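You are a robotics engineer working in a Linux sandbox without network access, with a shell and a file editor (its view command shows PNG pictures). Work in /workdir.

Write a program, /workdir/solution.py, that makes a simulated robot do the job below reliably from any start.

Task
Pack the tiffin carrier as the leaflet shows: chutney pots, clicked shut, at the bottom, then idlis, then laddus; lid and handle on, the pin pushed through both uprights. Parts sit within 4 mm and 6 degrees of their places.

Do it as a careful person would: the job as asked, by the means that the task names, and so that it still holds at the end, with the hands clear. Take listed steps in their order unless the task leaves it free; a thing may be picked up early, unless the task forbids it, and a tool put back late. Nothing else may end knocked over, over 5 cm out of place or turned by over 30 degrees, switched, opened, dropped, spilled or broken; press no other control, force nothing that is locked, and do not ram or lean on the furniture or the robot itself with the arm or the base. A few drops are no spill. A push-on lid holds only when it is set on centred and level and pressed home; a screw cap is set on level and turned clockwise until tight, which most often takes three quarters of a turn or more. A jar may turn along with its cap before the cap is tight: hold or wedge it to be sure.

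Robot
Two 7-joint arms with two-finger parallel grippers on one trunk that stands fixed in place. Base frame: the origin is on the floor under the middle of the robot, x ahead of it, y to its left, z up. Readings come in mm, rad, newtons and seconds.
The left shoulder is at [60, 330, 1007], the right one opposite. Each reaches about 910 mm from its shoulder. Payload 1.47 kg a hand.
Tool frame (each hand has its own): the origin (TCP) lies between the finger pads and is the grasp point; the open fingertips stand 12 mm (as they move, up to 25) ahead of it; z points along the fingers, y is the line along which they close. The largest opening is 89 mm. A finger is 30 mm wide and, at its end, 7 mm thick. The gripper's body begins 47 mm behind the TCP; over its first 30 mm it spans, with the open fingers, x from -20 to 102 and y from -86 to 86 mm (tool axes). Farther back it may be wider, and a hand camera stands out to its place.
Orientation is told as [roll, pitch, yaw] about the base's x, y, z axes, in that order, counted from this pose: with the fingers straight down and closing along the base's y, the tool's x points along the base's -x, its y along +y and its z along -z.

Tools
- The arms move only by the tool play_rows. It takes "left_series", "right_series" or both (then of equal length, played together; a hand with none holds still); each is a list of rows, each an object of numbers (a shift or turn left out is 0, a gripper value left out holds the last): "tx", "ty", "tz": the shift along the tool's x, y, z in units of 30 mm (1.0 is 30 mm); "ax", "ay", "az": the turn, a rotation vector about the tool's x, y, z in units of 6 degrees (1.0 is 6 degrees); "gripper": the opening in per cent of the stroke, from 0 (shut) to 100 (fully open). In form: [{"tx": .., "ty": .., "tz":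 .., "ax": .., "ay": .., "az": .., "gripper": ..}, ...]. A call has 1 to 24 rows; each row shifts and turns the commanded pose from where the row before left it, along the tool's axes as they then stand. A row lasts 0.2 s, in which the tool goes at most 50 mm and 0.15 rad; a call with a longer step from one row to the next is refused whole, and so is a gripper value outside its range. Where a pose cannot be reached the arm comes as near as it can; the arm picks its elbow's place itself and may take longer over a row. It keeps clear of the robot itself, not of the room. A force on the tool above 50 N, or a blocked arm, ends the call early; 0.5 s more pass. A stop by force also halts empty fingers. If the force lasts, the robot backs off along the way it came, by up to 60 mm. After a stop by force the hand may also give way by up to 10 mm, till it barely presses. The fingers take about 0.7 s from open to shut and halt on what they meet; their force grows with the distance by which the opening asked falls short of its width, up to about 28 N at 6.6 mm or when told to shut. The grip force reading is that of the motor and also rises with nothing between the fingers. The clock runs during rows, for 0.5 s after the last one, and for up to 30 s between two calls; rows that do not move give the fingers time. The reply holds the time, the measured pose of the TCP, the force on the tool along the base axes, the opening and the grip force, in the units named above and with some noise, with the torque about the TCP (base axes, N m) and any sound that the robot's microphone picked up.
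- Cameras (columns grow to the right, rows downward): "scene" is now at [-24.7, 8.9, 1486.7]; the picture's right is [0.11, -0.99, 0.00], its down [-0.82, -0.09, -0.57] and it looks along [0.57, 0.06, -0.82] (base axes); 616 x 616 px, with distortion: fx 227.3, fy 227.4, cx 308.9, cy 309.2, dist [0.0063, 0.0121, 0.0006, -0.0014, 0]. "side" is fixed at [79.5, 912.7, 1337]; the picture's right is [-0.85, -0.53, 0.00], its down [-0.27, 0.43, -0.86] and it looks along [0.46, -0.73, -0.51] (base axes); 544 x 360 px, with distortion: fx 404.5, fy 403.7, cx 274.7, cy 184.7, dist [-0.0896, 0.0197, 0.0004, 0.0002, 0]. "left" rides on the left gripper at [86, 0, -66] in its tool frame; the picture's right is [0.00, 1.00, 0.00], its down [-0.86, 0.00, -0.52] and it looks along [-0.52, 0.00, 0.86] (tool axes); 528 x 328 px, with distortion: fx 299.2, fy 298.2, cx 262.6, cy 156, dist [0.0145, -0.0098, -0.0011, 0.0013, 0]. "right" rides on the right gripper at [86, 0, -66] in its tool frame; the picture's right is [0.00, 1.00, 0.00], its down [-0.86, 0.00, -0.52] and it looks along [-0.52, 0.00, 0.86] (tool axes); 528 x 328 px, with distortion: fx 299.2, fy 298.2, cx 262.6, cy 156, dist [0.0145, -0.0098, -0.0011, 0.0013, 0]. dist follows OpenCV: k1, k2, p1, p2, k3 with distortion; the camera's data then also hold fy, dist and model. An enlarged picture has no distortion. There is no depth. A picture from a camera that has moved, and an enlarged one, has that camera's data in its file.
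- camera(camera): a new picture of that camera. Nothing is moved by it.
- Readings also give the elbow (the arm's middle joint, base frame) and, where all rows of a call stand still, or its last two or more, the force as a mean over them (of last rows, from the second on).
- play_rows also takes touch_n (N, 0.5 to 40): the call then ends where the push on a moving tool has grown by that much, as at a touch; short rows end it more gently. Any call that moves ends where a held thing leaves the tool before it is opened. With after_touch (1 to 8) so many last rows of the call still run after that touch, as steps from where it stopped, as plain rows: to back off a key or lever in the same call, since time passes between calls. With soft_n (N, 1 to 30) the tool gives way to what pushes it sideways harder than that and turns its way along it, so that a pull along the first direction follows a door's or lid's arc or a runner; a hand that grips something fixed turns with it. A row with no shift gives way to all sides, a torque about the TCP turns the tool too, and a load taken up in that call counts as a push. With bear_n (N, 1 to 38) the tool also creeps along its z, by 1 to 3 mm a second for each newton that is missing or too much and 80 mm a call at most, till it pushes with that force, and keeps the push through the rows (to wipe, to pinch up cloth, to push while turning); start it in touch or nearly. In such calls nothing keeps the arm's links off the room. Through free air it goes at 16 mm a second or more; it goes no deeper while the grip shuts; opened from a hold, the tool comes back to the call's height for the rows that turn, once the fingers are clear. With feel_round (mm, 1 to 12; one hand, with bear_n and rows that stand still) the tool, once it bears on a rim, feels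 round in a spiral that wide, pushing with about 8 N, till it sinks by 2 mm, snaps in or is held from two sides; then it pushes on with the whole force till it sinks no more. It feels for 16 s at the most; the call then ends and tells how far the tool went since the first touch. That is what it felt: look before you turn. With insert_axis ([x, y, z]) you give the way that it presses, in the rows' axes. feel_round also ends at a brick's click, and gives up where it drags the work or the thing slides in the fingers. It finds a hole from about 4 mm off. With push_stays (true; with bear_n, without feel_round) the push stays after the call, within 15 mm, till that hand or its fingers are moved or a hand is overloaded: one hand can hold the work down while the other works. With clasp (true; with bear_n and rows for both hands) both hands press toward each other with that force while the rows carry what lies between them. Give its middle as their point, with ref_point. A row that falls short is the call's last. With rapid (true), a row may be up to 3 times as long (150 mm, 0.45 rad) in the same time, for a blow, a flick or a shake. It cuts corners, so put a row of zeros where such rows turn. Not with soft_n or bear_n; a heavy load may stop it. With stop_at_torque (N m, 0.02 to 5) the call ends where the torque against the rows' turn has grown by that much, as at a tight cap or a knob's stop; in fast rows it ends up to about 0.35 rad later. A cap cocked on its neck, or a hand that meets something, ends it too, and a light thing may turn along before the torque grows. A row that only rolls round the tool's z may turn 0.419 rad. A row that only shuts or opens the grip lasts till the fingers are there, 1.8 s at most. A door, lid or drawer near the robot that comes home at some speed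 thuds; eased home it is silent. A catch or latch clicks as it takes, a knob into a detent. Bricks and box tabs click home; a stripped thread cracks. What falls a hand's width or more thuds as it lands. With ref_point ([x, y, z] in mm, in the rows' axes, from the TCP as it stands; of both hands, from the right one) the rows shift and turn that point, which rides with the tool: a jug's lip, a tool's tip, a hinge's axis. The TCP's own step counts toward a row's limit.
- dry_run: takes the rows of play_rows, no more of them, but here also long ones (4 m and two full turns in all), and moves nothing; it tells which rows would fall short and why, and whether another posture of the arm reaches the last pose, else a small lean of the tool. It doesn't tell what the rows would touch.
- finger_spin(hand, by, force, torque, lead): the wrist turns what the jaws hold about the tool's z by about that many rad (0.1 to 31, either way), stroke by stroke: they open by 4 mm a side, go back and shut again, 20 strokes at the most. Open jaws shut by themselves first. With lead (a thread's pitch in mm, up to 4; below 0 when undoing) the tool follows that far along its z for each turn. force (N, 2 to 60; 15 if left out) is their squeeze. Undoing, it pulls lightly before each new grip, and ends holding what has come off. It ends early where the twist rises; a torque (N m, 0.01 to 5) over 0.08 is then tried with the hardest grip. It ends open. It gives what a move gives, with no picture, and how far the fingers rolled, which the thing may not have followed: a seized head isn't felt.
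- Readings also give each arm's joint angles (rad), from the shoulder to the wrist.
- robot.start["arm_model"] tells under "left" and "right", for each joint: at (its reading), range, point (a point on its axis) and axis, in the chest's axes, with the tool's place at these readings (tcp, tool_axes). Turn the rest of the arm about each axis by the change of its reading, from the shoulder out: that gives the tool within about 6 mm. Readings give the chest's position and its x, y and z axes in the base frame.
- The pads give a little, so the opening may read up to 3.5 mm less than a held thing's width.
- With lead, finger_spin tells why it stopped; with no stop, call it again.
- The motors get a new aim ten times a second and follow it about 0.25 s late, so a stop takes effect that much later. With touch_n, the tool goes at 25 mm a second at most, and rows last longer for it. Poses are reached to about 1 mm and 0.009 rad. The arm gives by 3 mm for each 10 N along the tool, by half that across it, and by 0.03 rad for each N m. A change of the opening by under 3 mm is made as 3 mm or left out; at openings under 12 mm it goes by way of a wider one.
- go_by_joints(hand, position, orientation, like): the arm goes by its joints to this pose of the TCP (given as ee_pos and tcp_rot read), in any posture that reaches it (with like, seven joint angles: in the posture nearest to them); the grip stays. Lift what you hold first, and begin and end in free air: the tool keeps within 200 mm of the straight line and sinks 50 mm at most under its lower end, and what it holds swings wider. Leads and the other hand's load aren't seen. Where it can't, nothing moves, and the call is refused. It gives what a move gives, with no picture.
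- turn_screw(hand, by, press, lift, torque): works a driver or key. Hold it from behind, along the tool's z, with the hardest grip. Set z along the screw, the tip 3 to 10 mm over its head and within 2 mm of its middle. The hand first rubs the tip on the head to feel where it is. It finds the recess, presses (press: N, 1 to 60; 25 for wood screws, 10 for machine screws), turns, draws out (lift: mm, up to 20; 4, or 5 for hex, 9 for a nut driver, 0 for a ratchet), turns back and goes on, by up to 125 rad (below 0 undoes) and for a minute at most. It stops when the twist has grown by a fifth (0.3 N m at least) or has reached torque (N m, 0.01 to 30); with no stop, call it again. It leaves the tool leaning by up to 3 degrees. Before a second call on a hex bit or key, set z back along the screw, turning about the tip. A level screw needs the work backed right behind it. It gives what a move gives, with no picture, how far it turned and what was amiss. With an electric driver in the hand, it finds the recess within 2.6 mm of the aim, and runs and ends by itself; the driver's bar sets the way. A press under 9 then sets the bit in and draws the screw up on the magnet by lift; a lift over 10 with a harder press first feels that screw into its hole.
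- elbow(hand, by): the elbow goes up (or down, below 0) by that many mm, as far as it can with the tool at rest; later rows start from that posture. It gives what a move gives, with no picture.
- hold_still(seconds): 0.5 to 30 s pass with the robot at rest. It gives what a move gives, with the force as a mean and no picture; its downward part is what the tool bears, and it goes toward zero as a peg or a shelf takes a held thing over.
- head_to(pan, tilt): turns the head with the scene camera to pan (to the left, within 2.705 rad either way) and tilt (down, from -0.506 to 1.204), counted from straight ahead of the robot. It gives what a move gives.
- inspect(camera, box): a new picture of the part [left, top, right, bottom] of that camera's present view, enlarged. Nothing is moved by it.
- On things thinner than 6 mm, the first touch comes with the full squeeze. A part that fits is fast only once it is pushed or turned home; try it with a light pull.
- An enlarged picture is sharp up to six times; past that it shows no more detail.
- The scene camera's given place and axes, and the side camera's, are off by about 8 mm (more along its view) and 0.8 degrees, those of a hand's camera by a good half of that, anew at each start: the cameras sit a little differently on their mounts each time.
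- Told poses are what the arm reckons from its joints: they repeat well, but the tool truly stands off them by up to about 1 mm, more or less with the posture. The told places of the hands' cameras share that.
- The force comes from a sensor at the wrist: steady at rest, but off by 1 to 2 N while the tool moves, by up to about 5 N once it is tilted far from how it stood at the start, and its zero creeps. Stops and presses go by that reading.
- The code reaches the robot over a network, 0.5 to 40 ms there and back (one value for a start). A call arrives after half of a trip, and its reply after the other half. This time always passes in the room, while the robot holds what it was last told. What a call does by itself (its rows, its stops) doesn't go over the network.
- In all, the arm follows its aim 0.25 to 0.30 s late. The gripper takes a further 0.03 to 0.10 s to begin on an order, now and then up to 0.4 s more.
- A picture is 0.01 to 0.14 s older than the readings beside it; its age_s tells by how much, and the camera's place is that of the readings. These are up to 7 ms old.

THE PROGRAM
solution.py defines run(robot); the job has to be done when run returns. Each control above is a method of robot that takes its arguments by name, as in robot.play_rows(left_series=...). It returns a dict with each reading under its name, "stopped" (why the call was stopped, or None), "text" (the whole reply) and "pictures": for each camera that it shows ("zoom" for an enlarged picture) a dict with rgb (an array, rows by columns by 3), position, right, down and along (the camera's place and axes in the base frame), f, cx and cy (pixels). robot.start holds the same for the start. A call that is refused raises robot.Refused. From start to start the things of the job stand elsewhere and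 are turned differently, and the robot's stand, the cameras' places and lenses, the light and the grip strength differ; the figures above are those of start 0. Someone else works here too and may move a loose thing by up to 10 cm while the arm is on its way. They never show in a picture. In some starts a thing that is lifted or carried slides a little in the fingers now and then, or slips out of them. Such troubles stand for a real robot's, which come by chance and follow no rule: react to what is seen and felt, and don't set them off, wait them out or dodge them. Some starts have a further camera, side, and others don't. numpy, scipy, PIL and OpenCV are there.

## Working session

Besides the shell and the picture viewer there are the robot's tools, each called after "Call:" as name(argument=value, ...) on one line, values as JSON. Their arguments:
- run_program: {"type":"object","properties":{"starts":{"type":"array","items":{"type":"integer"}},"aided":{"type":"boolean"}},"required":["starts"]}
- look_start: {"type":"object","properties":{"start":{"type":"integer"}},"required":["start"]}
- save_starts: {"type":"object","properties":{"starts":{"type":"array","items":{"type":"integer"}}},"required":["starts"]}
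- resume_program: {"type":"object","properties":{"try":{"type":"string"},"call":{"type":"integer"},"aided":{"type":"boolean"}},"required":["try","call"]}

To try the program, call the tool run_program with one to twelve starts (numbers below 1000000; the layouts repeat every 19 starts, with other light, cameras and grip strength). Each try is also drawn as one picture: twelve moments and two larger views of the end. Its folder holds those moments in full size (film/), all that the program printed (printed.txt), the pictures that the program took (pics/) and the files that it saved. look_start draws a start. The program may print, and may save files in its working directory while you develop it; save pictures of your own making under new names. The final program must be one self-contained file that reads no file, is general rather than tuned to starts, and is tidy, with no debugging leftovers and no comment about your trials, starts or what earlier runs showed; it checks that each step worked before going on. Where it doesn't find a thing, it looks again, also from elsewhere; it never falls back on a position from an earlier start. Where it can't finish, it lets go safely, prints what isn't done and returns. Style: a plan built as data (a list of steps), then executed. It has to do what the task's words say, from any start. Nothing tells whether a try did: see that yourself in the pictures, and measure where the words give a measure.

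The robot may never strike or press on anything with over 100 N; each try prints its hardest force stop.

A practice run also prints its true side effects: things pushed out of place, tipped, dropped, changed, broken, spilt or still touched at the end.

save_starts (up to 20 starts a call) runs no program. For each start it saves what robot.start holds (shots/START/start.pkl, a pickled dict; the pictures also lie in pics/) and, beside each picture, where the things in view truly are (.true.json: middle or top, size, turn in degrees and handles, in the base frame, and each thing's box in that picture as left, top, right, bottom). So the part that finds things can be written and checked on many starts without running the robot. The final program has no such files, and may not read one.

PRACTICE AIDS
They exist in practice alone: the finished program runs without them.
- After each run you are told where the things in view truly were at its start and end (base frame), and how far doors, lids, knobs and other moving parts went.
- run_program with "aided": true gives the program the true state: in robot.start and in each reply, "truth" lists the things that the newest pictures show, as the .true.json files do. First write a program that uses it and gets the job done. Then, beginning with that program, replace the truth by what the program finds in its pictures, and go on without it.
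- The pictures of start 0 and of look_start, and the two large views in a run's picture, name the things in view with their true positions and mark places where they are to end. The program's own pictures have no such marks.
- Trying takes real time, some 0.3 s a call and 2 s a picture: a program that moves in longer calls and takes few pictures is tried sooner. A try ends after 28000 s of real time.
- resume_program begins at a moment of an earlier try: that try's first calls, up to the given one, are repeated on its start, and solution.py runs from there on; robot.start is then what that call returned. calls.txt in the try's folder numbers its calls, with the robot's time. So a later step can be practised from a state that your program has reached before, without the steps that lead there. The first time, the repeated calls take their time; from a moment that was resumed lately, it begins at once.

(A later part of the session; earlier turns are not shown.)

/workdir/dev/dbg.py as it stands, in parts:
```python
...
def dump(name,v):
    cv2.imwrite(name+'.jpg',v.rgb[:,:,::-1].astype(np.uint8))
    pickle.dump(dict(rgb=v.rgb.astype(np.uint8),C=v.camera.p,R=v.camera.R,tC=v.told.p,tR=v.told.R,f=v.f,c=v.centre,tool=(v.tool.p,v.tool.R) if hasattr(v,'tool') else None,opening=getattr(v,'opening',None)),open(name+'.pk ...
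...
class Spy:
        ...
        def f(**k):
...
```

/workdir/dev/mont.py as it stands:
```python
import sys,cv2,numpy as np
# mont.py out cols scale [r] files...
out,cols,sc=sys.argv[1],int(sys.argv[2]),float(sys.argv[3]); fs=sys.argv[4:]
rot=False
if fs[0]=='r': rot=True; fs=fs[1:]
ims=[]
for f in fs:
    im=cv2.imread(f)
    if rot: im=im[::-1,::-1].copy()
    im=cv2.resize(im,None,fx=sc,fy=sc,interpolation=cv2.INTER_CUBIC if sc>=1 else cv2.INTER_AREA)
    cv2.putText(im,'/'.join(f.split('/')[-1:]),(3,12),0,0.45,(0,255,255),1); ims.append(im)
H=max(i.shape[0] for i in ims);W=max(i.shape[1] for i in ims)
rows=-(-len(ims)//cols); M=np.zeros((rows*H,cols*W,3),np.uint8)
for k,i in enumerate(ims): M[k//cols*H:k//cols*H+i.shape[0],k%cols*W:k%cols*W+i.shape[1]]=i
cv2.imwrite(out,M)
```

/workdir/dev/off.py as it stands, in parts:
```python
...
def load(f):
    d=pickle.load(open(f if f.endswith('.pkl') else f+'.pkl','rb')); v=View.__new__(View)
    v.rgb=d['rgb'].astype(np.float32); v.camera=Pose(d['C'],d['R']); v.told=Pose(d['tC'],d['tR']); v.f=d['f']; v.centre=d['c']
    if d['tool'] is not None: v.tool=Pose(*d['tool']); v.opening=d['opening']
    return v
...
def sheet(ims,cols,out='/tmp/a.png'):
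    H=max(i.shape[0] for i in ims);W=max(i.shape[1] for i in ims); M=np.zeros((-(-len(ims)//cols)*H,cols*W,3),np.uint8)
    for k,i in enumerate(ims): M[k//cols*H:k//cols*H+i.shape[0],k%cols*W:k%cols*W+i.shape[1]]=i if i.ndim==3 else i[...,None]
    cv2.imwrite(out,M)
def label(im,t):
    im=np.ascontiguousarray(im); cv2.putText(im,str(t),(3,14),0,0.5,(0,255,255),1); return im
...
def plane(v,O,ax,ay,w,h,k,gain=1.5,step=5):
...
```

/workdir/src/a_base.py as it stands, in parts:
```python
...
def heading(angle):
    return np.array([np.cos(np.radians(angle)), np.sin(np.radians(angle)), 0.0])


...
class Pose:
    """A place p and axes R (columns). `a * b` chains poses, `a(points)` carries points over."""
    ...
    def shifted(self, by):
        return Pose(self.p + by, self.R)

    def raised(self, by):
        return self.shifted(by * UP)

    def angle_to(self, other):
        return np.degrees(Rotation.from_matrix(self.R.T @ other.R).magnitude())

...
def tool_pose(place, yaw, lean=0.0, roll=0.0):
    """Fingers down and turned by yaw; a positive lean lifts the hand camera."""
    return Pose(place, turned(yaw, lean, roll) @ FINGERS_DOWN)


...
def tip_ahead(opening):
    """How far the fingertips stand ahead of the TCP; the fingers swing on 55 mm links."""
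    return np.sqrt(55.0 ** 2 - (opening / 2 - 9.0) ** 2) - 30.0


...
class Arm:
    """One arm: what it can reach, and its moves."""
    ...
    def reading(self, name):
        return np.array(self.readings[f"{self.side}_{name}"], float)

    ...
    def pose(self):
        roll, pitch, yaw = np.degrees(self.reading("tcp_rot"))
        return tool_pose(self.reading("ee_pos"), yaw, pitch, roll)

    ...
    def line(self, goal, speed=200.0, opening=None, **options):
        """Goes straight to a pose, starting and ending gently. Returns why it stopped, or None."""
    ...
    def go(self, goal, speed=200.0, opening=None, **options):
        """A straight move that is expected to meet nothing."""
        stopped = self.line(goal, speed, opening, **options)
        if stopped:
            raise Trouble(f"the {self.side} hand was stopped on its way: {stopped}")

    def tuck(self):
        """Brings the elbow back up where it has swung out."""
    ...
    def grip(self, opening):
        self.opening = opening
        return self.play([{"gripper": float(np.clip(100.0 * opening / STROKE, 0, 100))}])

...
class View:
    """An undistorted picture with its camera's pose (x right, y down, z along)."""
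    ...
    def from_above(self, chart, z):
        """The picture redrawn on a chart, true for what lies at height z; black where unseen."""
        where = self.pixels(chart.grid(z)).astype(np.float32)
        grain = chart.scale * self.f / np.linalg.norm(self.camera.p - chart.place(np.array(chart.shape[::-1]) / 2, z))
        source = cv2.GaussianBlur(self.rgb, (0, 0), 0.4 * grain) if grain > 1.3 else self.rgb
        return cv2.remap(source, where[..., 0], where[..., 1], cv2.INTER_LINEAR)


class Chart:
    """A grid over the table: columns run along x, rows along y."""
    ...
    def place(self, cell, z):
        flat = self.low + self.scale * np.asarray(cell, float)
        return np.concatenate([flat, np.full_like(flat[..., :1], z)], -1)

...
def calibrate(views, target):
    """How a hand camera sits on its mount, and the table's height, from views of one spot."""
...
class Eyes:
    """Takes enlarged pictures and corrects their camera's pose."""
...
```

View /tmp/b.png

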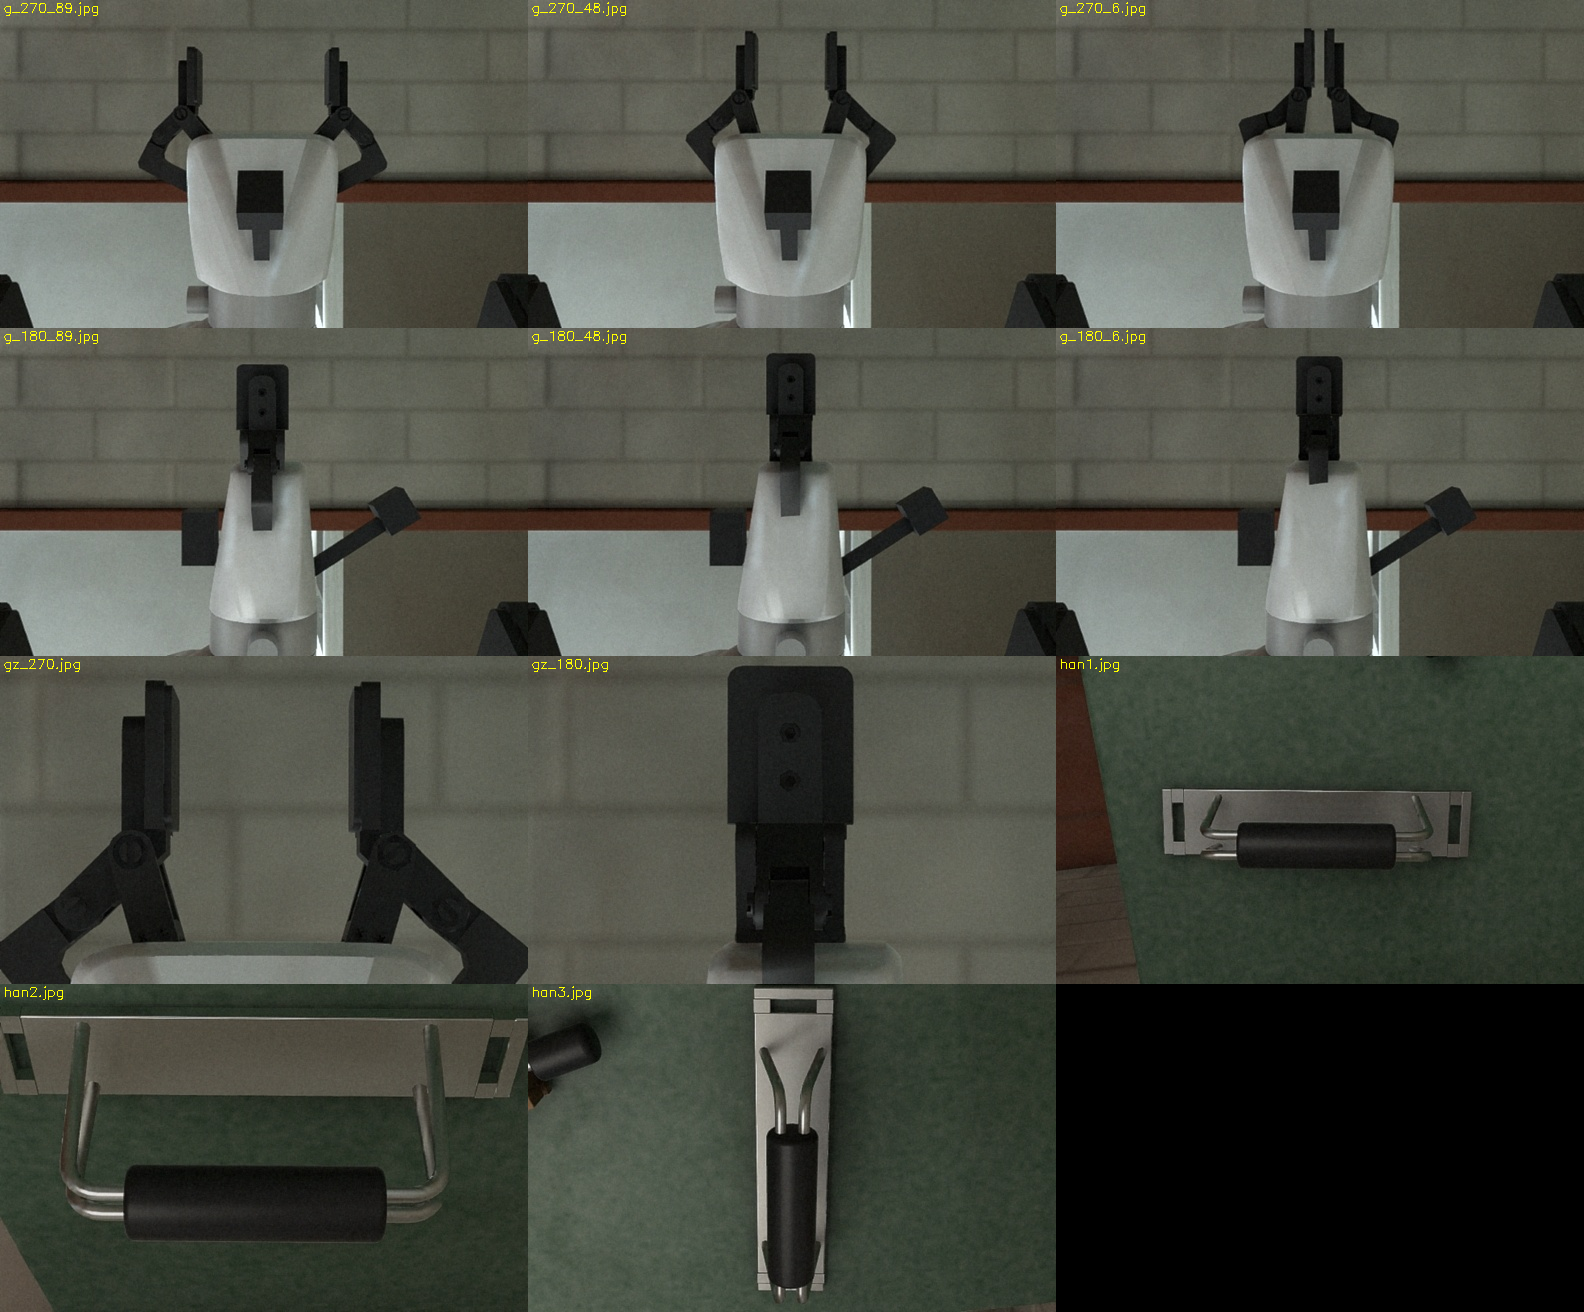

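```bash
cd /workdir; cat > /tmp/m.py <<'E'
exec(open('/workdir/dev/off.py').read())
d='/workdir/runs/009_start0/'
def tp(n,O,ax,ay,w,h,k,step):
    v=load(d+n); T=v.tool
    return label(plane(v,T(O),T.R@ax,T.R@ay,w,h,k,2.0,step),n)
sheet([tp('gz_270',[15,0,0],[0,1,0],[0,0,1],(-70,70),(-55,30),5.5,10),tp('gz_180',[0,-31,0],[1,0,0],[0,0,1],(-70,70),(-55,30),5.5,10),
 tp('g_270_48',[5,0,0],[0,1,0],[0,0,1],(-110,110),(-170,30),3.5,10),tp('g_180_48',[0,0,0],[1,0,0],[0,0,1],(-110,110),(-170,30),3.5,10)],2)
print(load(d+'gz_270').opening)
E
python3 /tmp/m.py; ls runs/009_start0/pics | head -40; cat runs/009_start0/pics/*zoom.json | head -c 700; echo; cat runs/008_start0/pics/000_right.json; echo; cat runs/009_start0/pics/000_right.json
```

```text
88.8
000_left.json
000_left.png
000_right.json
000_right.png
000_scene.json
000_scene.png
000_side.json
000_side.png
006_zoom.json
006_zoom.png
008_zoom.json
008_zoom.png
011_zoom.json
011_zoom.png
013_zoom.json
013_zoom.png
016_zoom.json
016_zoom.png
018_zoom.json
018_zoom.png
022_zoom.json
022_zoom.png
024_zoom.json
024_zoom.png
027_zoom.json
027_zoom.png
029_zoom.json
029_zoom.png
032_zoom.json
032_zoom.png
034_zoom.json
034_zoom.png
038_zoom.json
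038_zoom.png
040_zoom.json
040_zoom.png
043_zoom.json
043_zoom.png
049_zoom.json
049_zoom.png
{"position": [421.6, 159.0, 1065.5], "right": [-0.8668, 0.4987, 0.0014], "down": [0.4272, 0.7411, 0.518], "along": [0.2572, 0.4496, -0.8555], "f": 359.8, "cx": 263.1, "cy": 187.2, "age_s": 0.022}{"position": [482.9, 267.7, 1103.0], "right": [-0.8645, 0.5026, -0.005], "down": [0.4919, 0.8481, 0.1969], "along": [0.1031, 0.1678, -0.9804], "f": 359.8, "cx": 263.1, "cy": 187.2, "age_s": 0.029}{"position": [590.6, 331.3, 1102.3], "right": [0.0058, -1.0, 0.0029], "down": [-0.9808, -0.0052, 0.1949], "along": [-0.1949, -0.0039, -0.9808], "f": 359.8, "cx": 263.1, "cy": 187.2, "age_s": 0.049}{"position": [767.0, 331.0, 1079.1], "right": [0.0032, -1.0, 0.0022], "down": [-0.8063, -0.0012, 0.5916], "along
{"position": [289.5, -575.6, 1238.1], "right": [0.0017, 1.0, 0.0032], "down": [0.8571, -0.0031, 0.5152], "along": [0.5152, 0.0019, -0.8571], "f": 299.2, "cx": 262.6, "cy": 156.0, "fy": 298.2, "dist": [0.0145, -0.0098, -0.0011, 0.0013, 0], "model": "radial", "age_s": 0.05}
{"position": [289.5, -575.6, 1238.1], "right": [0.0017, 1.0, 0.0032], "down": [0.8571, -0.0031, 0.5152], "along": [0.5152, 0.0019, -0.8571], "f": 299.2, "cx": 262.6, "cy": 156.0, "fy": 298.2, "dist": [0.0145, -0.0098, -0.0011, 0.0013, 0], "model": "radial", "age_s": 0.05}
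```

View /tmp/a.png

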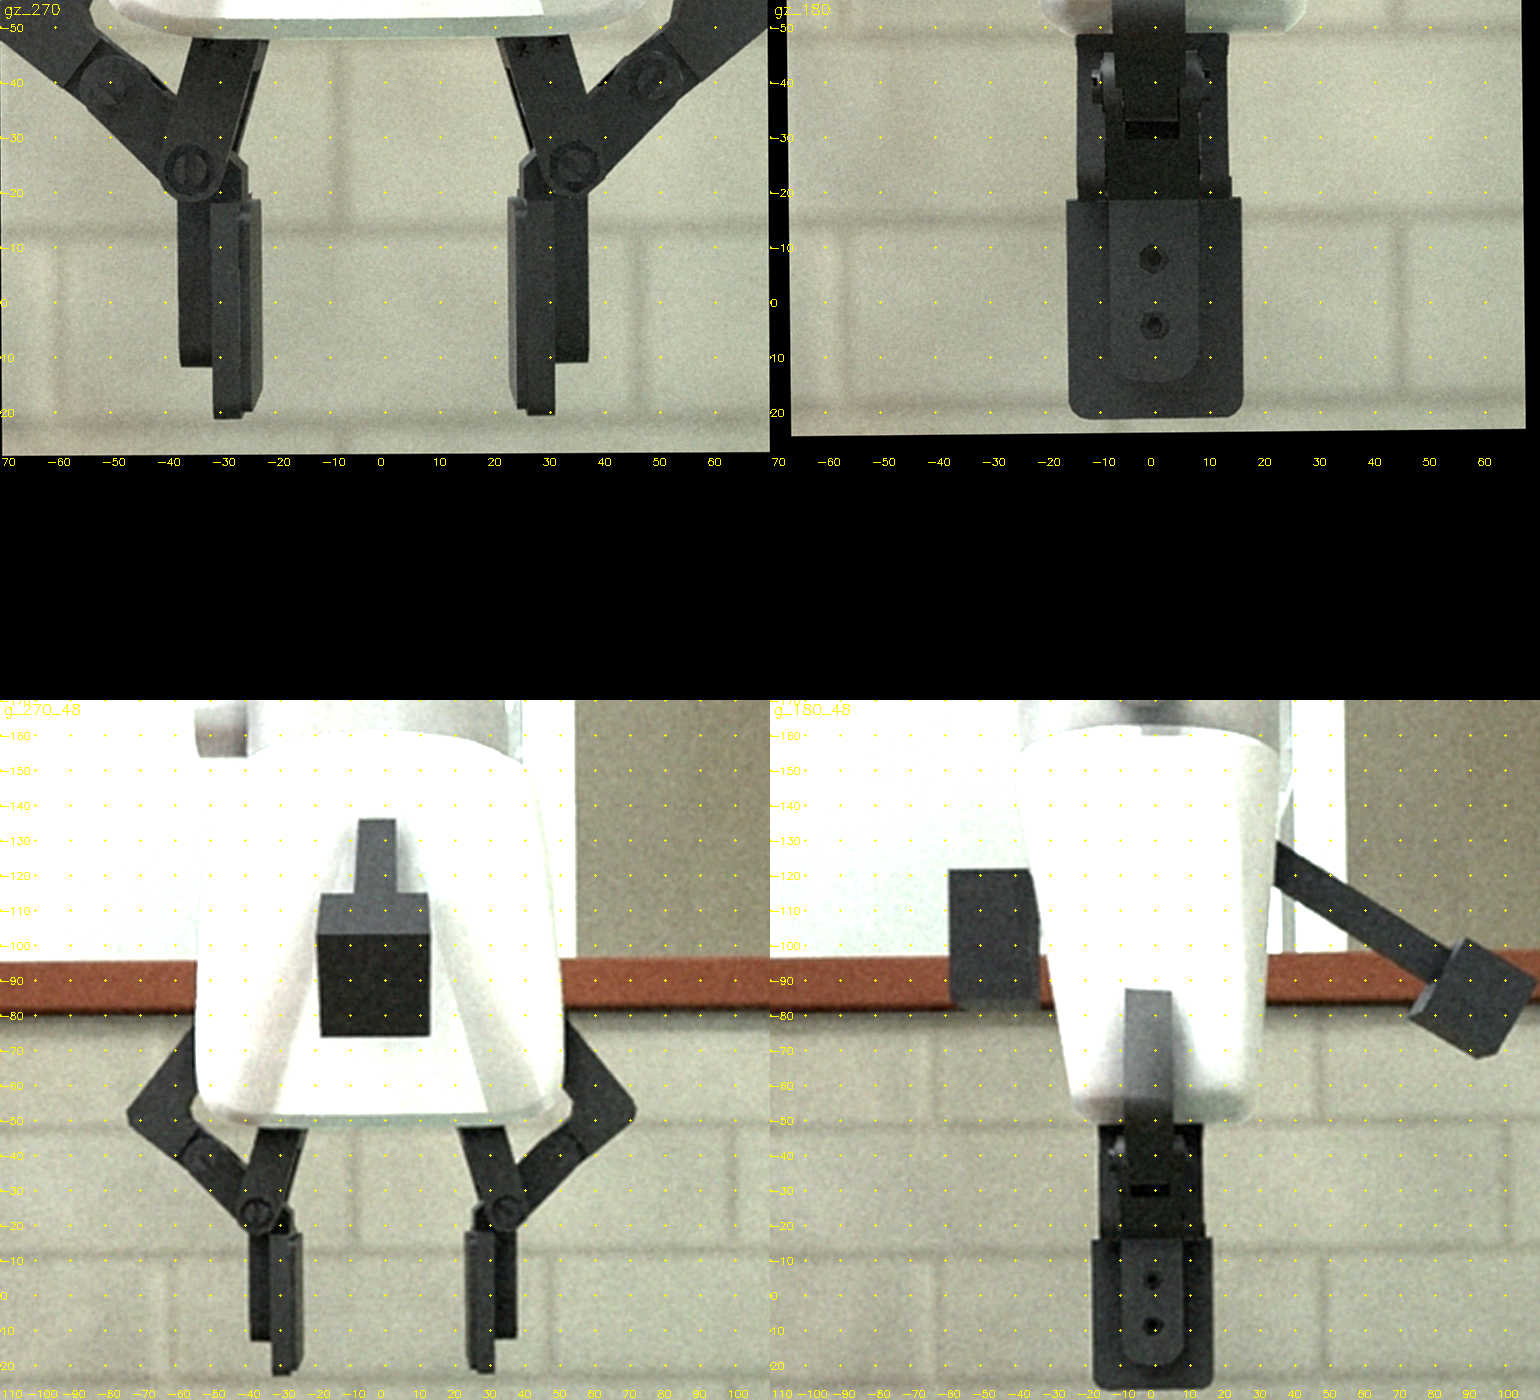

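```bash
cd /workdir; python3 - <<'E'
import cv2,numpy as np
a=[np.clip(cv2.resize(cv2.imread(f'runs/009_start0/{n}.jpg')[130:328,140:400],None,fx=2.5,fy=2.5)*1.6,0,255).astype(np.uint8) for n in ('g_270_6','g_180_6')]
b=[cv2.resize(cv2.imread(f),(650,495)) for f in sorted(__import__('glob').glob('runs/009_start0/film/*'))[9:11]]
cv2.imwrite('/tmp/a.png',np.vstack([np.hstack(a),np.hstack(b)]))
E
cat > /tmp/c.py <<'E'
exec(open('/workdir/dev/off.py').read())
def views(run,k):
    fs=sorted(glob.glob(f'/workdir/runs/{run}/pics/*_zoom.json'))[6*k:6*k+6]
    return [View(dict(json.load(open(f)),rgb=cv2.imread(f[:-4]+'png')[:,:,::-1])) for f in fs]
np.set_printoptions(precision=2)
for k,T in ((0,[520,330,740]),(1,[520,-200,740])):
    for rs in (['008_start0'],['009_start0'],['008_start0','009_start0']):
        vs=sum([views(r,k) for r in rs],[])
        m,z=calibrate(vs,T); print(k,rs,m.p,Rotation.from_matrix(m.R).as_rotvec(degrees=True),round(z,2))
    for a,b in zip(views('008_start0',k),views('009_start0',k)): print(a.told.p-b.told.p,round(a.told.angle_to(b.told),2))
E
python3 /tmp/c.py
```

```text
0 ['008_start0'] [ 3.77 -5.56  2.27] [ 0.12  0.13 -0.02] 740.38
0 ['009_start0'] [ 5.21 -5.29  2.65] [ 0.19 -0.08  0.46] 739.95
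0 ['008_start0', '009_start0'] [ 4.4  -5.49  1.74] [0.15 0.04 0.18] 740.19
[-0.6  0.7 -0.6] 0.08
[ 0.6  0.9 -0.1] 0.39
[ 0.6 -1.3  0.6] 0.4
[ 0.3 -0.5  0.4] 0.24
[ 0.5 -0.1  0.5] 0.36
[-0.2  0.  -0.5] 0.19
1 ['008_start0'] [-0.12 -1.67 -5.09] [-0.2  -0.06 -0.48] 738.56
1 ['009_start0'] [-0.2  -0.7  -0.68] [-0.13 -0.05 -0.4 ] 739.62
1 ['008_start0', '009_start0'] [-0.22 -1.14 -3.14] [-0.16 -0.05 -0.46] 739.07
[ 0.1 -0.1  0.4] 0.08
[ 0.5  0.2 -0.1] 0.15
[ 0.7  1.1 -0.1] 0.22
[0.1 0.3 1.1] 0.37
[ 1.   0.2 -0.5] 0.2
[ 0.6  0.1 -0.2] 0.14
```

View /tmp/a.png

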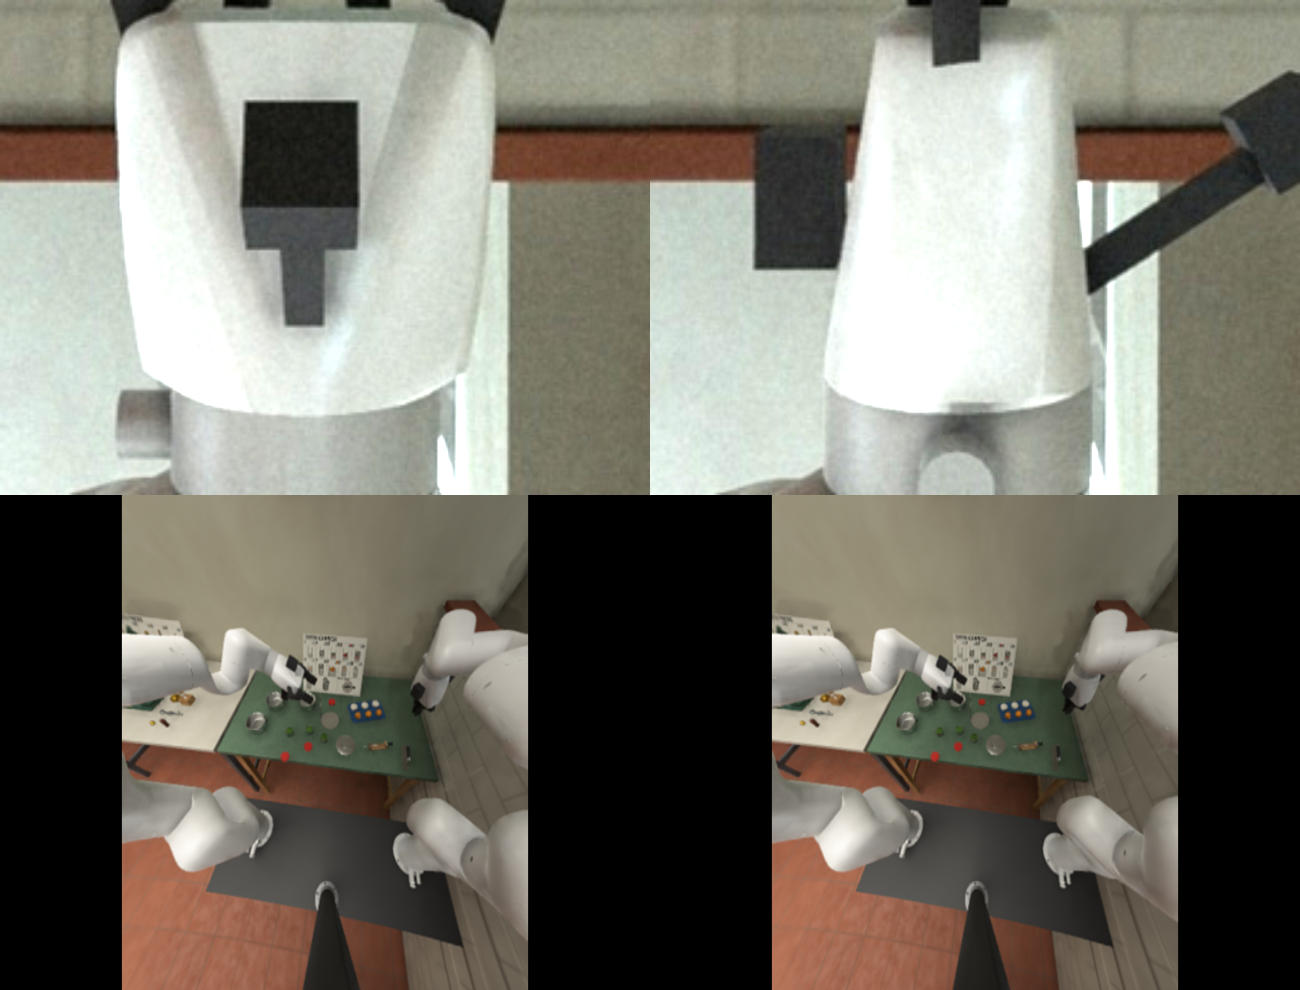

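```bash
cd /workdir; cat > /tmp/c.py <<'E'
exec(open('/workdir/dev/off.py').read())
for k in range(1,7):
    v=load(f'/workdir/runs/008_start0/cal_left_{k}'); v.camera=v.told*Pose([4.4,-5.5,1.8],Rotation.from_rotvec([.15,.04,.18],degrees=True).as_matrix())
    ch=Chart([300,-100],[850,600],1.0); im=v.from_above(ch,746); m=(im[...,0]>2.2*im[...,1])&(im[...,0]>50)
    n,l,st,c=cv2.connectedComponentsWithStats(m.astype(np.uint8))
    print([(ch.place(c[i],746)[:2],st[i,4]) for i in range(1,n) if 1700<st[i,4]<2600])
E
python3 /tmp/c.py
```

```text
[]
[]
[(array([444.5, 176.4]), np.int32(1950))]
[(array([444.3, 176.3]), np.int32(1933)), (array([372.3, 297.8]), np.int32(1981))]
[(array([444. , 176.4]), np.int32(2006)), (array([371.9, 297.5]), np.int32(2018))]
[(array([444.1, 177. ]), np.int32(2110)), (array([372.1, 298.2]), np.int32(2122))]
```

```bash
cd /workdir; cat > dev/xlib.py <<'E'
class X:
    def __init__(s,robot):
        np.set_printoptions(precision=1,suppress=True,linewidth=150)
        s.robot=Spy(robot); s.rd=dict(robot.start); s.L=Arm(s.robot,s.rd,'left'); s.R=Arm(s.robot,s.rd,'right'); s.E=Eyes(s.robot) if 'left' in robot.start['pictures'] and 'scene' in robot.start['pictures'] else None
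    def rep(s,a,t,st=''):
        txt=[l for l in s.rd['text'].split('\n') if 'sound' in l.lower() or 'click' in l.lower() or 'heard' in l.lower()]
        print(t,s.robot.n,a.pose.p,'aim',a.aim.p-a.pose.p,'F',a.reading('force'),'w',a.width,a.squeeze,(st or '')[:40],txt or '')
    def over(s,a,g,h=985,opening=None):
        a.go(Pose([*a.aim.p[:2],max(h,a.aim.p[2])],a.aim.R)); a.go(Pose([*g.p[:2],h],g.R),opening=opening); a.tuck()
    def down(s,a,g,slow=25,n=4,t='down'):
        a.go(g.raised(slow)); err=a.pose.p-a.aim.p; st=a.line(g.shifted(-err*[1,1,0]),speed=25,touch_n=n); s.rep(a,t,st); return st
    def truth(s,*names):
        s.robot.inspect(camera='scene',box=[230,220,450,350])
        for t in s.robot.truth or []:
            if any(n in t['name'] for n in names): print('   ',t['name'][-8:],t['centre'],t['yaw'],t['tilt'],t['foot_top_z'])
    def pic(s,a,name,box=None):
        v=View(s.robot.inspect(camera=a.side,box=box or [0,0,528,328])['pictures']['zoom']); v.tool,v.opening=a.pose,a.width; dump(name,v)
E
cat > dev/x7.py <<'E'
def run(robot):
    x=X(robot); L,R=x.L,x.R
    R.go(R.aim.raised(70)); R.go(tool_pose([400,-340,1240],90))
    T=np.array([532,516,740.]); F=np.array([632,66,740.])
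    x.over(L,tool_pose([420,450,0],103))
    for w in (80,40,0):
        L.grip(w); x.pic(L,f'fin{w}',[114,140,414,328])
    x.over(L,tool_pose(T,103),h=900,opening=78)
    x.down(L,tool_pose(T+[0,0,6+tip_ahead(78)],103),slow=48,n=3,t='probe78'); print('tip z',L.pose.p[2]-tip_ahead(78)-740)
    g=tool_pose(T+57.3*heading(193)+[0,0,48],103)
    x.over(L,g,h=900,opening=30); x.down(L,g,slow=30); L.grip(0); x.rep(L,'tin')
    p=tool_pose(F+57.3*heading(176)+[0,0,52],86)
    x.over(L,p); x.pic(L,'tin_hover')
    x.down(L,p.raised(115),slow=70,n=3,t='tips'); x.down(L,p.raised(-3),slow=15,n=4,t='seat')
    L.grip(22); x.rep(L,'rel'); x.over(L,p); x.truth('frame','tin')
    for P,az,lean in (([498,87],-4,0),([536,184],116,7),([510,304],236,7)):
        yaw=az+180; h=30-16+tip_ahead(44)
        off=tool_pose([0,0,0],yaw,lean)([0,0,-(h-22)])-2*heading(az)+[0,0,22]
        g=tool_pose(np.array([*P,740])+off,yaw,lean)
        x.over(L,g,opening=62); x.down(L,g,slow=25); L.grip(0); x.rep(L,'pot')
        p=tool_pose(F+29.6*heading(az)+[0,0,6]+off,yaw,lean)
        x.over(L,p); x.pic(L,f'pot_hover{az}')
        x.down(L,p.raised(-3),slow=50,n=4,t='seat'); L.grip(L.width+5); x.rep(L,'rel'); x.over(L,p)
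    x.truth('frame','pot')
    for P,az,lean in (([444.3,176.4],-4,0),([372.1,297.8],116,7)):
        yaw=az+180; h=1+16*np.sin(np.radians(lean))+tip_ahead(49)
        off=tool_pose([0,0,0],yaw,lean)([0,0,-(h-4)])-2*heading(az)+[0,0,4]
        g=tool_pose(np.array([*P,740])+off,yaw,lean)
        x.over(L,g,opening=66); x.down(L,g,slow=15); L.grip(0); x.rep(L,'cap')
        p=tool_pose(F+29.6*heading(az)+[0,0,6+23.5]+off,yaw,lean)
        x.over(L,p); x.pic(L,f'cap_hover{az}')
        x.down(L,p.raised(-3),slow=30,n=4,t='seat')
        for k in range(7):
            st=L.line(L.aim.raised(-1.5)); x.rep(L,'press',st)
            if abs(L.reading('force')[2])>32: break
        L.go(L.pose); L.grip(L.width+5); x.rep(L,'rel'); x.over(L,p)
    x.over(L,tool_pose(F-[40,0,0],176,20)); x.pic(L,'done',[140,60,400,260]); x.truth('frame','pot')
E
cat src/a_base.py dev/dbg.py dev/xlib.py dev/x7.py > solution.py
```

```text
(no output)
```

Call:
run_program(starts=[0], aided=true)

```text
start 0: the program crashed; ended at 172 s after 112 calls; force stops 0; side effects: none; picture: runs/010_start0/film.png
truly, at the start (base frame, mm): tiffin carrier frame middle [632.0, 66.0, 830.0], turned -94.0 degrees; tiffin tin middle [727.0, 236.0, 764.0], turned -114.0 degrees; tiffin tin middle [700.0, 453.0, 764.0], turned -94.0 degrees; tiffin tin middle [532.0, 516.0, 764.0], turned 103.0 degrees; green chutney pot middle [510.0, 304.0, 755.0], turned 73.0 degrees; small idli middle [739.0, -88.0, 755.0], turned -74.0 degrees; boondi laddu middle [670.0, -113.0, 761.0], turned -74.0 degrees; green chutney pot middle [536.0, 184.0, 755.0], turned 71.0 degrees; small idli middle [760.0, -162.0, 755.0], turned -74.0 degrees; boondi laddu middle [690.0, -182.0, 761.0], turned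 -74.0 degrees; green chutney pot middle [498.0, 87.0, 755.0], turned -150.0 degrees; small idli middle [782.0, -236.0, 755.0], turned -74.0 degrees; boondi laddu middle [710.0, -251.0, 761.0], turned -74.0 degrees; tiffin lid middle [482.0, -44.0, 749.0], turned 0.0 degrees; tiffin handle middle [455.0, -383.0, 769.0], turned -8.0 degrees; tiffin locking pin middle [496.0, -232.0, 756.0], turned -169.0 degrees
truly, at the end (base frame, mm): tiffin carrier frame middle [633.0, 67.0, 830.0], turned -93.0 degrees; tiffin tin middle [727.0, 236.0, 764.0], turned -114.0 degrees; tiffin tin middle [700.0, 453.0, 764.0], turned -94.0 degrees; tiffin tin middle [633.0, 68.0, 768.0], turned 88.0 degrees; green chutney pot middle [616.0, 42.0, 763.0], turned 70.0 degrees; small idli middle [739.0, -88.0, 755.0], turned -74.0 degrees; boondi laddu middle [670.0, -113.0, 761.0], turned -74.0 degrees; green chutney pot middle [622.0, 93.0, 763.0], turned 72.0 degrees; small idli middle [760.0, -162.0, 755.0], turned -74.0 degrees; boondi laddu middle [690.0, -182.0, 761.0], turned -74.0 degrees; green chutney pot middle [664.0, 67.0, 763.0], turned -148.0 degrees; small idli middle [782.0, -236.0, 755.0], turned -74.0 degrees; boondi laddu middle [710.0, -251.0, 761.0], turned -74.0 degrees; tiffin lid middle [482.0, -44.0, 749.0], turned 0.0 degrees; tiffin handle middle [455.0, -383.0, 769.0], turned -8.0 degrees; tiffin locking pin middle [496.0, -232.0, 756.0], turned -169.0 degrees
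815.4] aim [-0.2 -1.7  0.1] F [0.2 0.  0.7] w 48.4 27.1 stopped in row 4 (left hand): the force  
press 82 [659.2  65.5 814.3] aim [ 0.5 -1.7 -0.3] F [0.2 0.1 0. ] w 48.4 27.7  
press 83 [659.2  65.4 812. ] aim [ 0.5 -1.6  0.5] F [0.3 0.  0.1] w 48.4 28.0  
press 84 [659.3  65.5 811.1] aim [ 0.4 -1.7 -0.1] F [0.2 0.2 0.2] w 48.4 28.0  
press 85 [659.2  65.4 809.8] aim [ 0.5 -1.6 -0.3] F [0.3 0.3 0.2] w 48.4 27.4  
press 86 [659.1  65.4 807.7] aim [ 0.6 -1.6  0.3] F [ 0.2 -0.1  0.1] w 48.4 28.0  
press 87 [659.2  65.4 806.6] aim [ 0.5 -1.6 -0.1] F [0.3 0.  0.1] w 48.4 28.2  
press 88 [659.3  65.5 804.7] aim [ 0.4 -1.7  0.3] F [ 0.3  0.  -0.1] w 48.4 28.4  
rel 90 [659.1  67.6 804.7] aim [ 0.2 -2.1  0. ] F [ 0.2 -0.1  0. ] w 53.5 0.1  
down 96 [373.9 293.3 766.2] aim [ 0.4 -2.  -0.6] F [ 0.1 -0.1  0. ] w 65.5 0.2  
cap 97 [374.  293.3 766.3] aim [ 0.3 -2.  -0.7] F [0.1 0.1 0.1] w 49.9 27.8  
seat 102 [621.1  88.9 800.2] aim [ 1.  -1.5  0.1] F [ 0.6 -0.1  0.5] w 49.9 27.4 stopped in row 8 (left hand): the force  
press 103 [621.4  88.8 800.2] aim [ 0.7 -1.4 -1.4] F [-0.6  0.3  3.3] w 49.9 28.0  
press 104 [621.8  88.7 799.8] aim [ 0.3 -1.3 -2.5] F [-0.7  0.7  4.5] w 49.9 28.2  
press 105 [622.3  88.4 799.7] aim [0. 0. 0.] F [-1.  1.  7.] w 49.9 28.7  
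press 106 [622.5  88.2 799.8] aim [-0.2  0.2 -1.6] F [-2.3  1.5  8.9] w 49.9 27.5  
press 107 [622.8  88.2 799.8] aim [0. 0. 0.] F [-2.7  0.9 10.2] w 49.9 28.1  
press 108 [623.3  88.3 799.7] aim [-0.5 -0.1 -1.4] F [-4.6  1.6 13.5] w 49.9 27.6  
press 109 [623.3  88.3 799.6] aim [-0.5 -0.1 -2.8] F [-3.9  1.7 14.6] w 49.9 27.7  
rel 111 [623.1  88.3 799. ] aim [0.2 0.  0.6] F [ 0.2  0.3 -0.3] w 54.8 0.1  
Traceback (most recent call last):
  File "solution.py", line 506, in run
    L.go(L.pose); L.grip(L.width+5); x.rep(L,'rel'); x.over(L,p)
                                                     ~~~~~~^^^^^
  File "solution.py", line 462, in over
    a.go(Pose([*a.aim.p[:2],max(h,a.aim.p[2])],a.aim.R)); a.go(Pose([*g.p[:2],h],g.R),opening=opening); a.tuck()
    ~~~~^^^^^^^^^^^^^^^^^^^^^^^^^^^^^^^^^^^^^^^^^^^^^^^^
  File "solution.py", line 236, in go
    raise Trouble(f"the {self.side} hand was stopped on its way: {stopped}")
<run_path>.Trouble: the left hand was stopped on its way: the arm fell short
```

```bash
cd /workdir; head -42 runs/010_start0/printed.txt | cut -c1-170; tail -14 runs/010_start0/log.txt | cut -c1-420; python3 dev/mont.py /tmp/b.png 3 1 runs/010_start0/{fin80,fin40,fin0,tin_hover,pot_hover-4,pot_hover116,pot_hover236,cap_hover-4,cap_hover116}.jpg
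```

```text
probe78 14 [532.3 516.3 763.5] aim [-0.4 -0.4  0. ] F [ 0.1 -0.2  0.8] w 78.0 0.1 stopped in row 12 (left hand): the force 
tip z 7.402277713535568
down 18 [476.5 503.  788. ] aim [-0.1 -0.2  0. ] F [0.3 0.  0.3] w 29.5 0.1  
tin 19 [476.4 502.9 788. ] aim [ 0.  -0.1  0. ] F [-0.1  0.2  0.3] w 6.0 27.3  
tips 24 [574.6  70.5 907.6] aim [ 0.3 -0.8 -0.6] F [ 0.9  0.1 -1.6] w 6.0 26.9  
seat 26 [574.8  70.9 792.2] aim [ 0.1 -1.4  0.1] F [0.2 0.  0.4] w 6.0 27.3 stopped in row 6 (left hand): the force  
rel 27 [574.8  70.9 792.1] aim [ 0.1 -1.4  0.2] F [0.  0.3 0.1] w 22.1 0.0  
    er frame [632.0, 66.0, 830.0] -94.0 0 [740.0, 920.0]
    ffin tin [727.0, 236.0, 764.0] -114.0 0 [740.0, 788.0]
    ffin tin [700.0, 453.0, 764.0] -94.0 0 [740.0, 788.0]
    ffin tin [631.0, 68.0, 768.0] 86.0 0 [744.0, 792.0]
down 34 [496.1  87.2 778.1] aim [-0.1 -0.6 -0.7] F [0.1 0.3 0. ] w 61.9 0.1  
pot 35 [496.   87.3 778.1] aim [ 0.  -0.7 -0.7] F [0.1 0.1 0. ] w 43.6 28.0  
seat 40 [660.   63.9 786.6] aim [-0.2 -1.2  0. ] F [0.4 0.  0.3] w 43.6 28.2 stopped in row 13 (left hand): the force 
rel 41 [659.9  63.9 786.5] aim [-0.1 -1.2  0.1] F [0.1 0.1 0.1] w 48.4 0.1  
down 47 [537.4 180.  776.9] aim [ 0.5 -1.4  0.4] F [-0.2  0.3  0. ] w 61.6 0.0  
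pot 48 [537.3 180.  777. ] aim [ 0.6 -1.4  0.3] F [-0.1  0.2  0. ] w 44.4 28.1  
seat 53 [621.9  89.2 785.4] aim [-0.8 -1.7  0.1] F [0.3 0.1 0.2] w 44.4 27.7 stopped in row 13 (left hand): the force 
rel 54 [620.9  89.3 785.6] aim [ 0.2 -1.8 -0.1] F [-0.1  0.2  0. ] w 49.2 0.1  
down 61 [513.  307.4 777.4] aim [-0.5 -2.1 -0.1] F [0.2 0.1 0.5] w 61.9 0.1  
pot 62 [512.7 307.2 777.5] aim [-0.2 -1.9 -0.2] F [-0.1  0.   0.1] w 43.9 28.0  
seat 67 [616.9  46.1 828.6] aim [ 0.7 -1.5  0.1] F [ 0.6  0.3 -0.9] w 43.9 28.3 stopped in row 3 (left hand): the force  
rel 68 [617.1  46.  828.7] aim [ 0.5 -1.4 -0. ] F [0.2 0.  0.2] w 48.8 0.0  
    er frame [633.0, 67.0, 830.0] -93.0 0 [740.0, 920.0]
    tney pot [615.0, 43.0, 763.0] 70.0 0 [748.0, 778.0]
    tney pot [621.0, 93.0, 763.0] 71.0 0 [748.0, 778.0]
    tney pot [662.0, 67.0, 763.0] -149.0 0 [748.0, 778.0]
down 75 [443.  176.4 763.4] aim [ 0.  -1.9  0.4] F [0.1 0.1 0.2] w 66.0 0.1  
cap 76 [443.1 176.4 763.8] aim [-0.1 -1.9 -0. ] F [0.1 0.1 0.2] w 48.4 28.2  
seat 81 [659.9  65.5 815.4] aim [-0.2 -1.7  0.1] F [0.2 0.  0.7] w 48.4 27.1 stopped in row 4 (left hand): the force  
press 82 [659.2  65.5 814.3] aim [ 0.5 -1.7 -0.3] F [0.2 0.1 0. ] w 48.4 27.7  
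press 83 [659.2  65.4 812. ] aim [ 0.5 -1.6  0.5] F [0.3 0.  0.1] w 48.4 28.0  
press 84 [659.3  65.5 811.1] aim [ 0.4 -1.7 -0.1] F [0.2 0.2 0.2] w 48.4 28.0  
press 85 [659.2  65.4 809.8] aim [ 0.5 -1.6 -0.3] F [0.3 0.3 0.2] w 48.4 27.4  
press 86 [659.1  65.4 807.7] aim [ 0.6 -1.6  0.3] F [ 0.2 -0.1  0.1] w 48.4 28.0  
press 87 [659.2  65.4 806.6] aim [ 0.5 -1.6 -0.1] F [0.3 0.  0.1] w 48.4 28.2  
press 88 [659.3  65.5 804.7] aim [ 0.4 -1.7  0.3] F [ 0.3  0.  -0.1] w 48.4 28.4  
rel 90 [659.1  67.6 804.7] aim [ 0.2 -2.1  0. ] F [ 0.2 -0.1  0. ] w 53.5 0.1  
down 96 [373.9 293.3 766.2] aim [ 0.4 -2.  -0.6] F [ 0.1 -0.1  0. ] w 65.5 0.2  
cap 97 [374.  293.3 766.3] aim [ 0.3 -2.  -0.7] F [0.1 0.1 0.1] w 49.9 27.8  
seat 102 [621.1  88.9 800.2] aim [ 1.  -1.5  0.1] F [ 0.6 -0.1  0.5] w 49.9 27.4 stopped in row 8 (left hand): the force  
press 103 [621.4  88.8 800.2] aim [ 0.7 -1.4 -1.4] F [-0.6  0.3  3.3] w 49.9 28.0  
99 play_rows l 10 {} t 158.2 [620.2, 90.3, 985.2] [-64.    7.    0.2] F [0.0, -0.2, 0.0] w 49.9 27.4 q [ 39  35 -23  67   8  85 135] 
100 inspect {'camera': 'left', 'box': [0, 0, 528, 328]}
101 play_rows l 7 {} t 160.2 [619.6, 89.9, 821.4] [-64.    7.1   0.2] F [0.3, -1.0, 0.0] w 49.9 27.4 q [ 40  42 -21  84  10  62 135] 
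102 play_rows l 9 {'touch_n': 4} t 162.3 [621.1, 88.9, 800.2] [-64.    7.    0.2] F [0.6, -0.1, 0.5] w 49.9 27.4 q [ 40  44 -20  84  10  60 134] ["stopped in row 8 (left hand): the force on the tool changed by as much as was asked; the commanded pose now lies on the row's line, as far along as the tool got"]
103 play_rows l 1 {} t 163.1 [621.4, 88.8, 800.2] [-64.    7.    0.2] F [-0.6, 0.3, 3.3] w 49.9 28.0 q [ 40  44 -20  84  10  60 134] 
104 play_rows l 1 {} t 163.8 [621.8, 88.7, 799.8] [-64.    7.    0.2] F [-0.7, 0.7, 4.5] w 49.9 28.2 q [ 40  44 -20  83  11  60 134] 
105 play_rows l 1 {} t 164.6 [622.3, 88.4, 799.7] [-64.    7.    0.3] F [-1.0, 1.0, 7.0] w 49.9 28.7 q [ 40  44 -20  83  11  60 135] 
106 play_rows l 1 {} t 165.3 [622.5, 88.2, 799.8] [-64.    7.    0.3] F [-2.3, 1.5, 8.9] w 49.9 27.5 q [ 40  44 -20  83  11  60 135] 
107 play_rows l 1 {} t 166.1 [622.8, 88.2, 799.8] [-64.    6.9   0.3] F [-2.7, 0.9, 10.2] w 49.9 28.1 q [ 40  44 -20  83  11  60 134] 
108 play_rows l 1 {} t 166.8 [623.3, 88.3, 799.7] [-64.    6.8   0.3] F [-4.6, 1.6, 13.5] w 49.9 27.6 q [ 39  44 -20  83  11  60 134] 
109 play_rows l 1 {} t 167.6 [623.3, 88.3, 799.6] [-64.    6.8   0.4] F [-3.9, 1.7, 14.6] w 49.9 27.7 q [ 40  44 -20  83  11  60 134] 
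110 play_rows l 1 {} t 168.3 [623.5, 88.4, 799.7] [-64.    6.8   0.3] F [-4.1, 1.5, 12.2] w 49.9 27.8 q [ 39  44 -20  83  11  60 134] 
111 play_rows l 1 {} t 169.7 [623.1, 88.3, 799.0] [-64.    6.8   0.3] F [0.2, 0.3, -0.3] w 54.8 0.1 q [ 39  44 -20  83  11  60 134] 
112 play_rows l 7 {} t 171.6 [623.1, 88.8, 977.0] [-64.    6.8   0.3] F [0.5, 0.0, -0.5] w 54.8 0.1 q [ 39  36 -22  67   8  84 135] 
```

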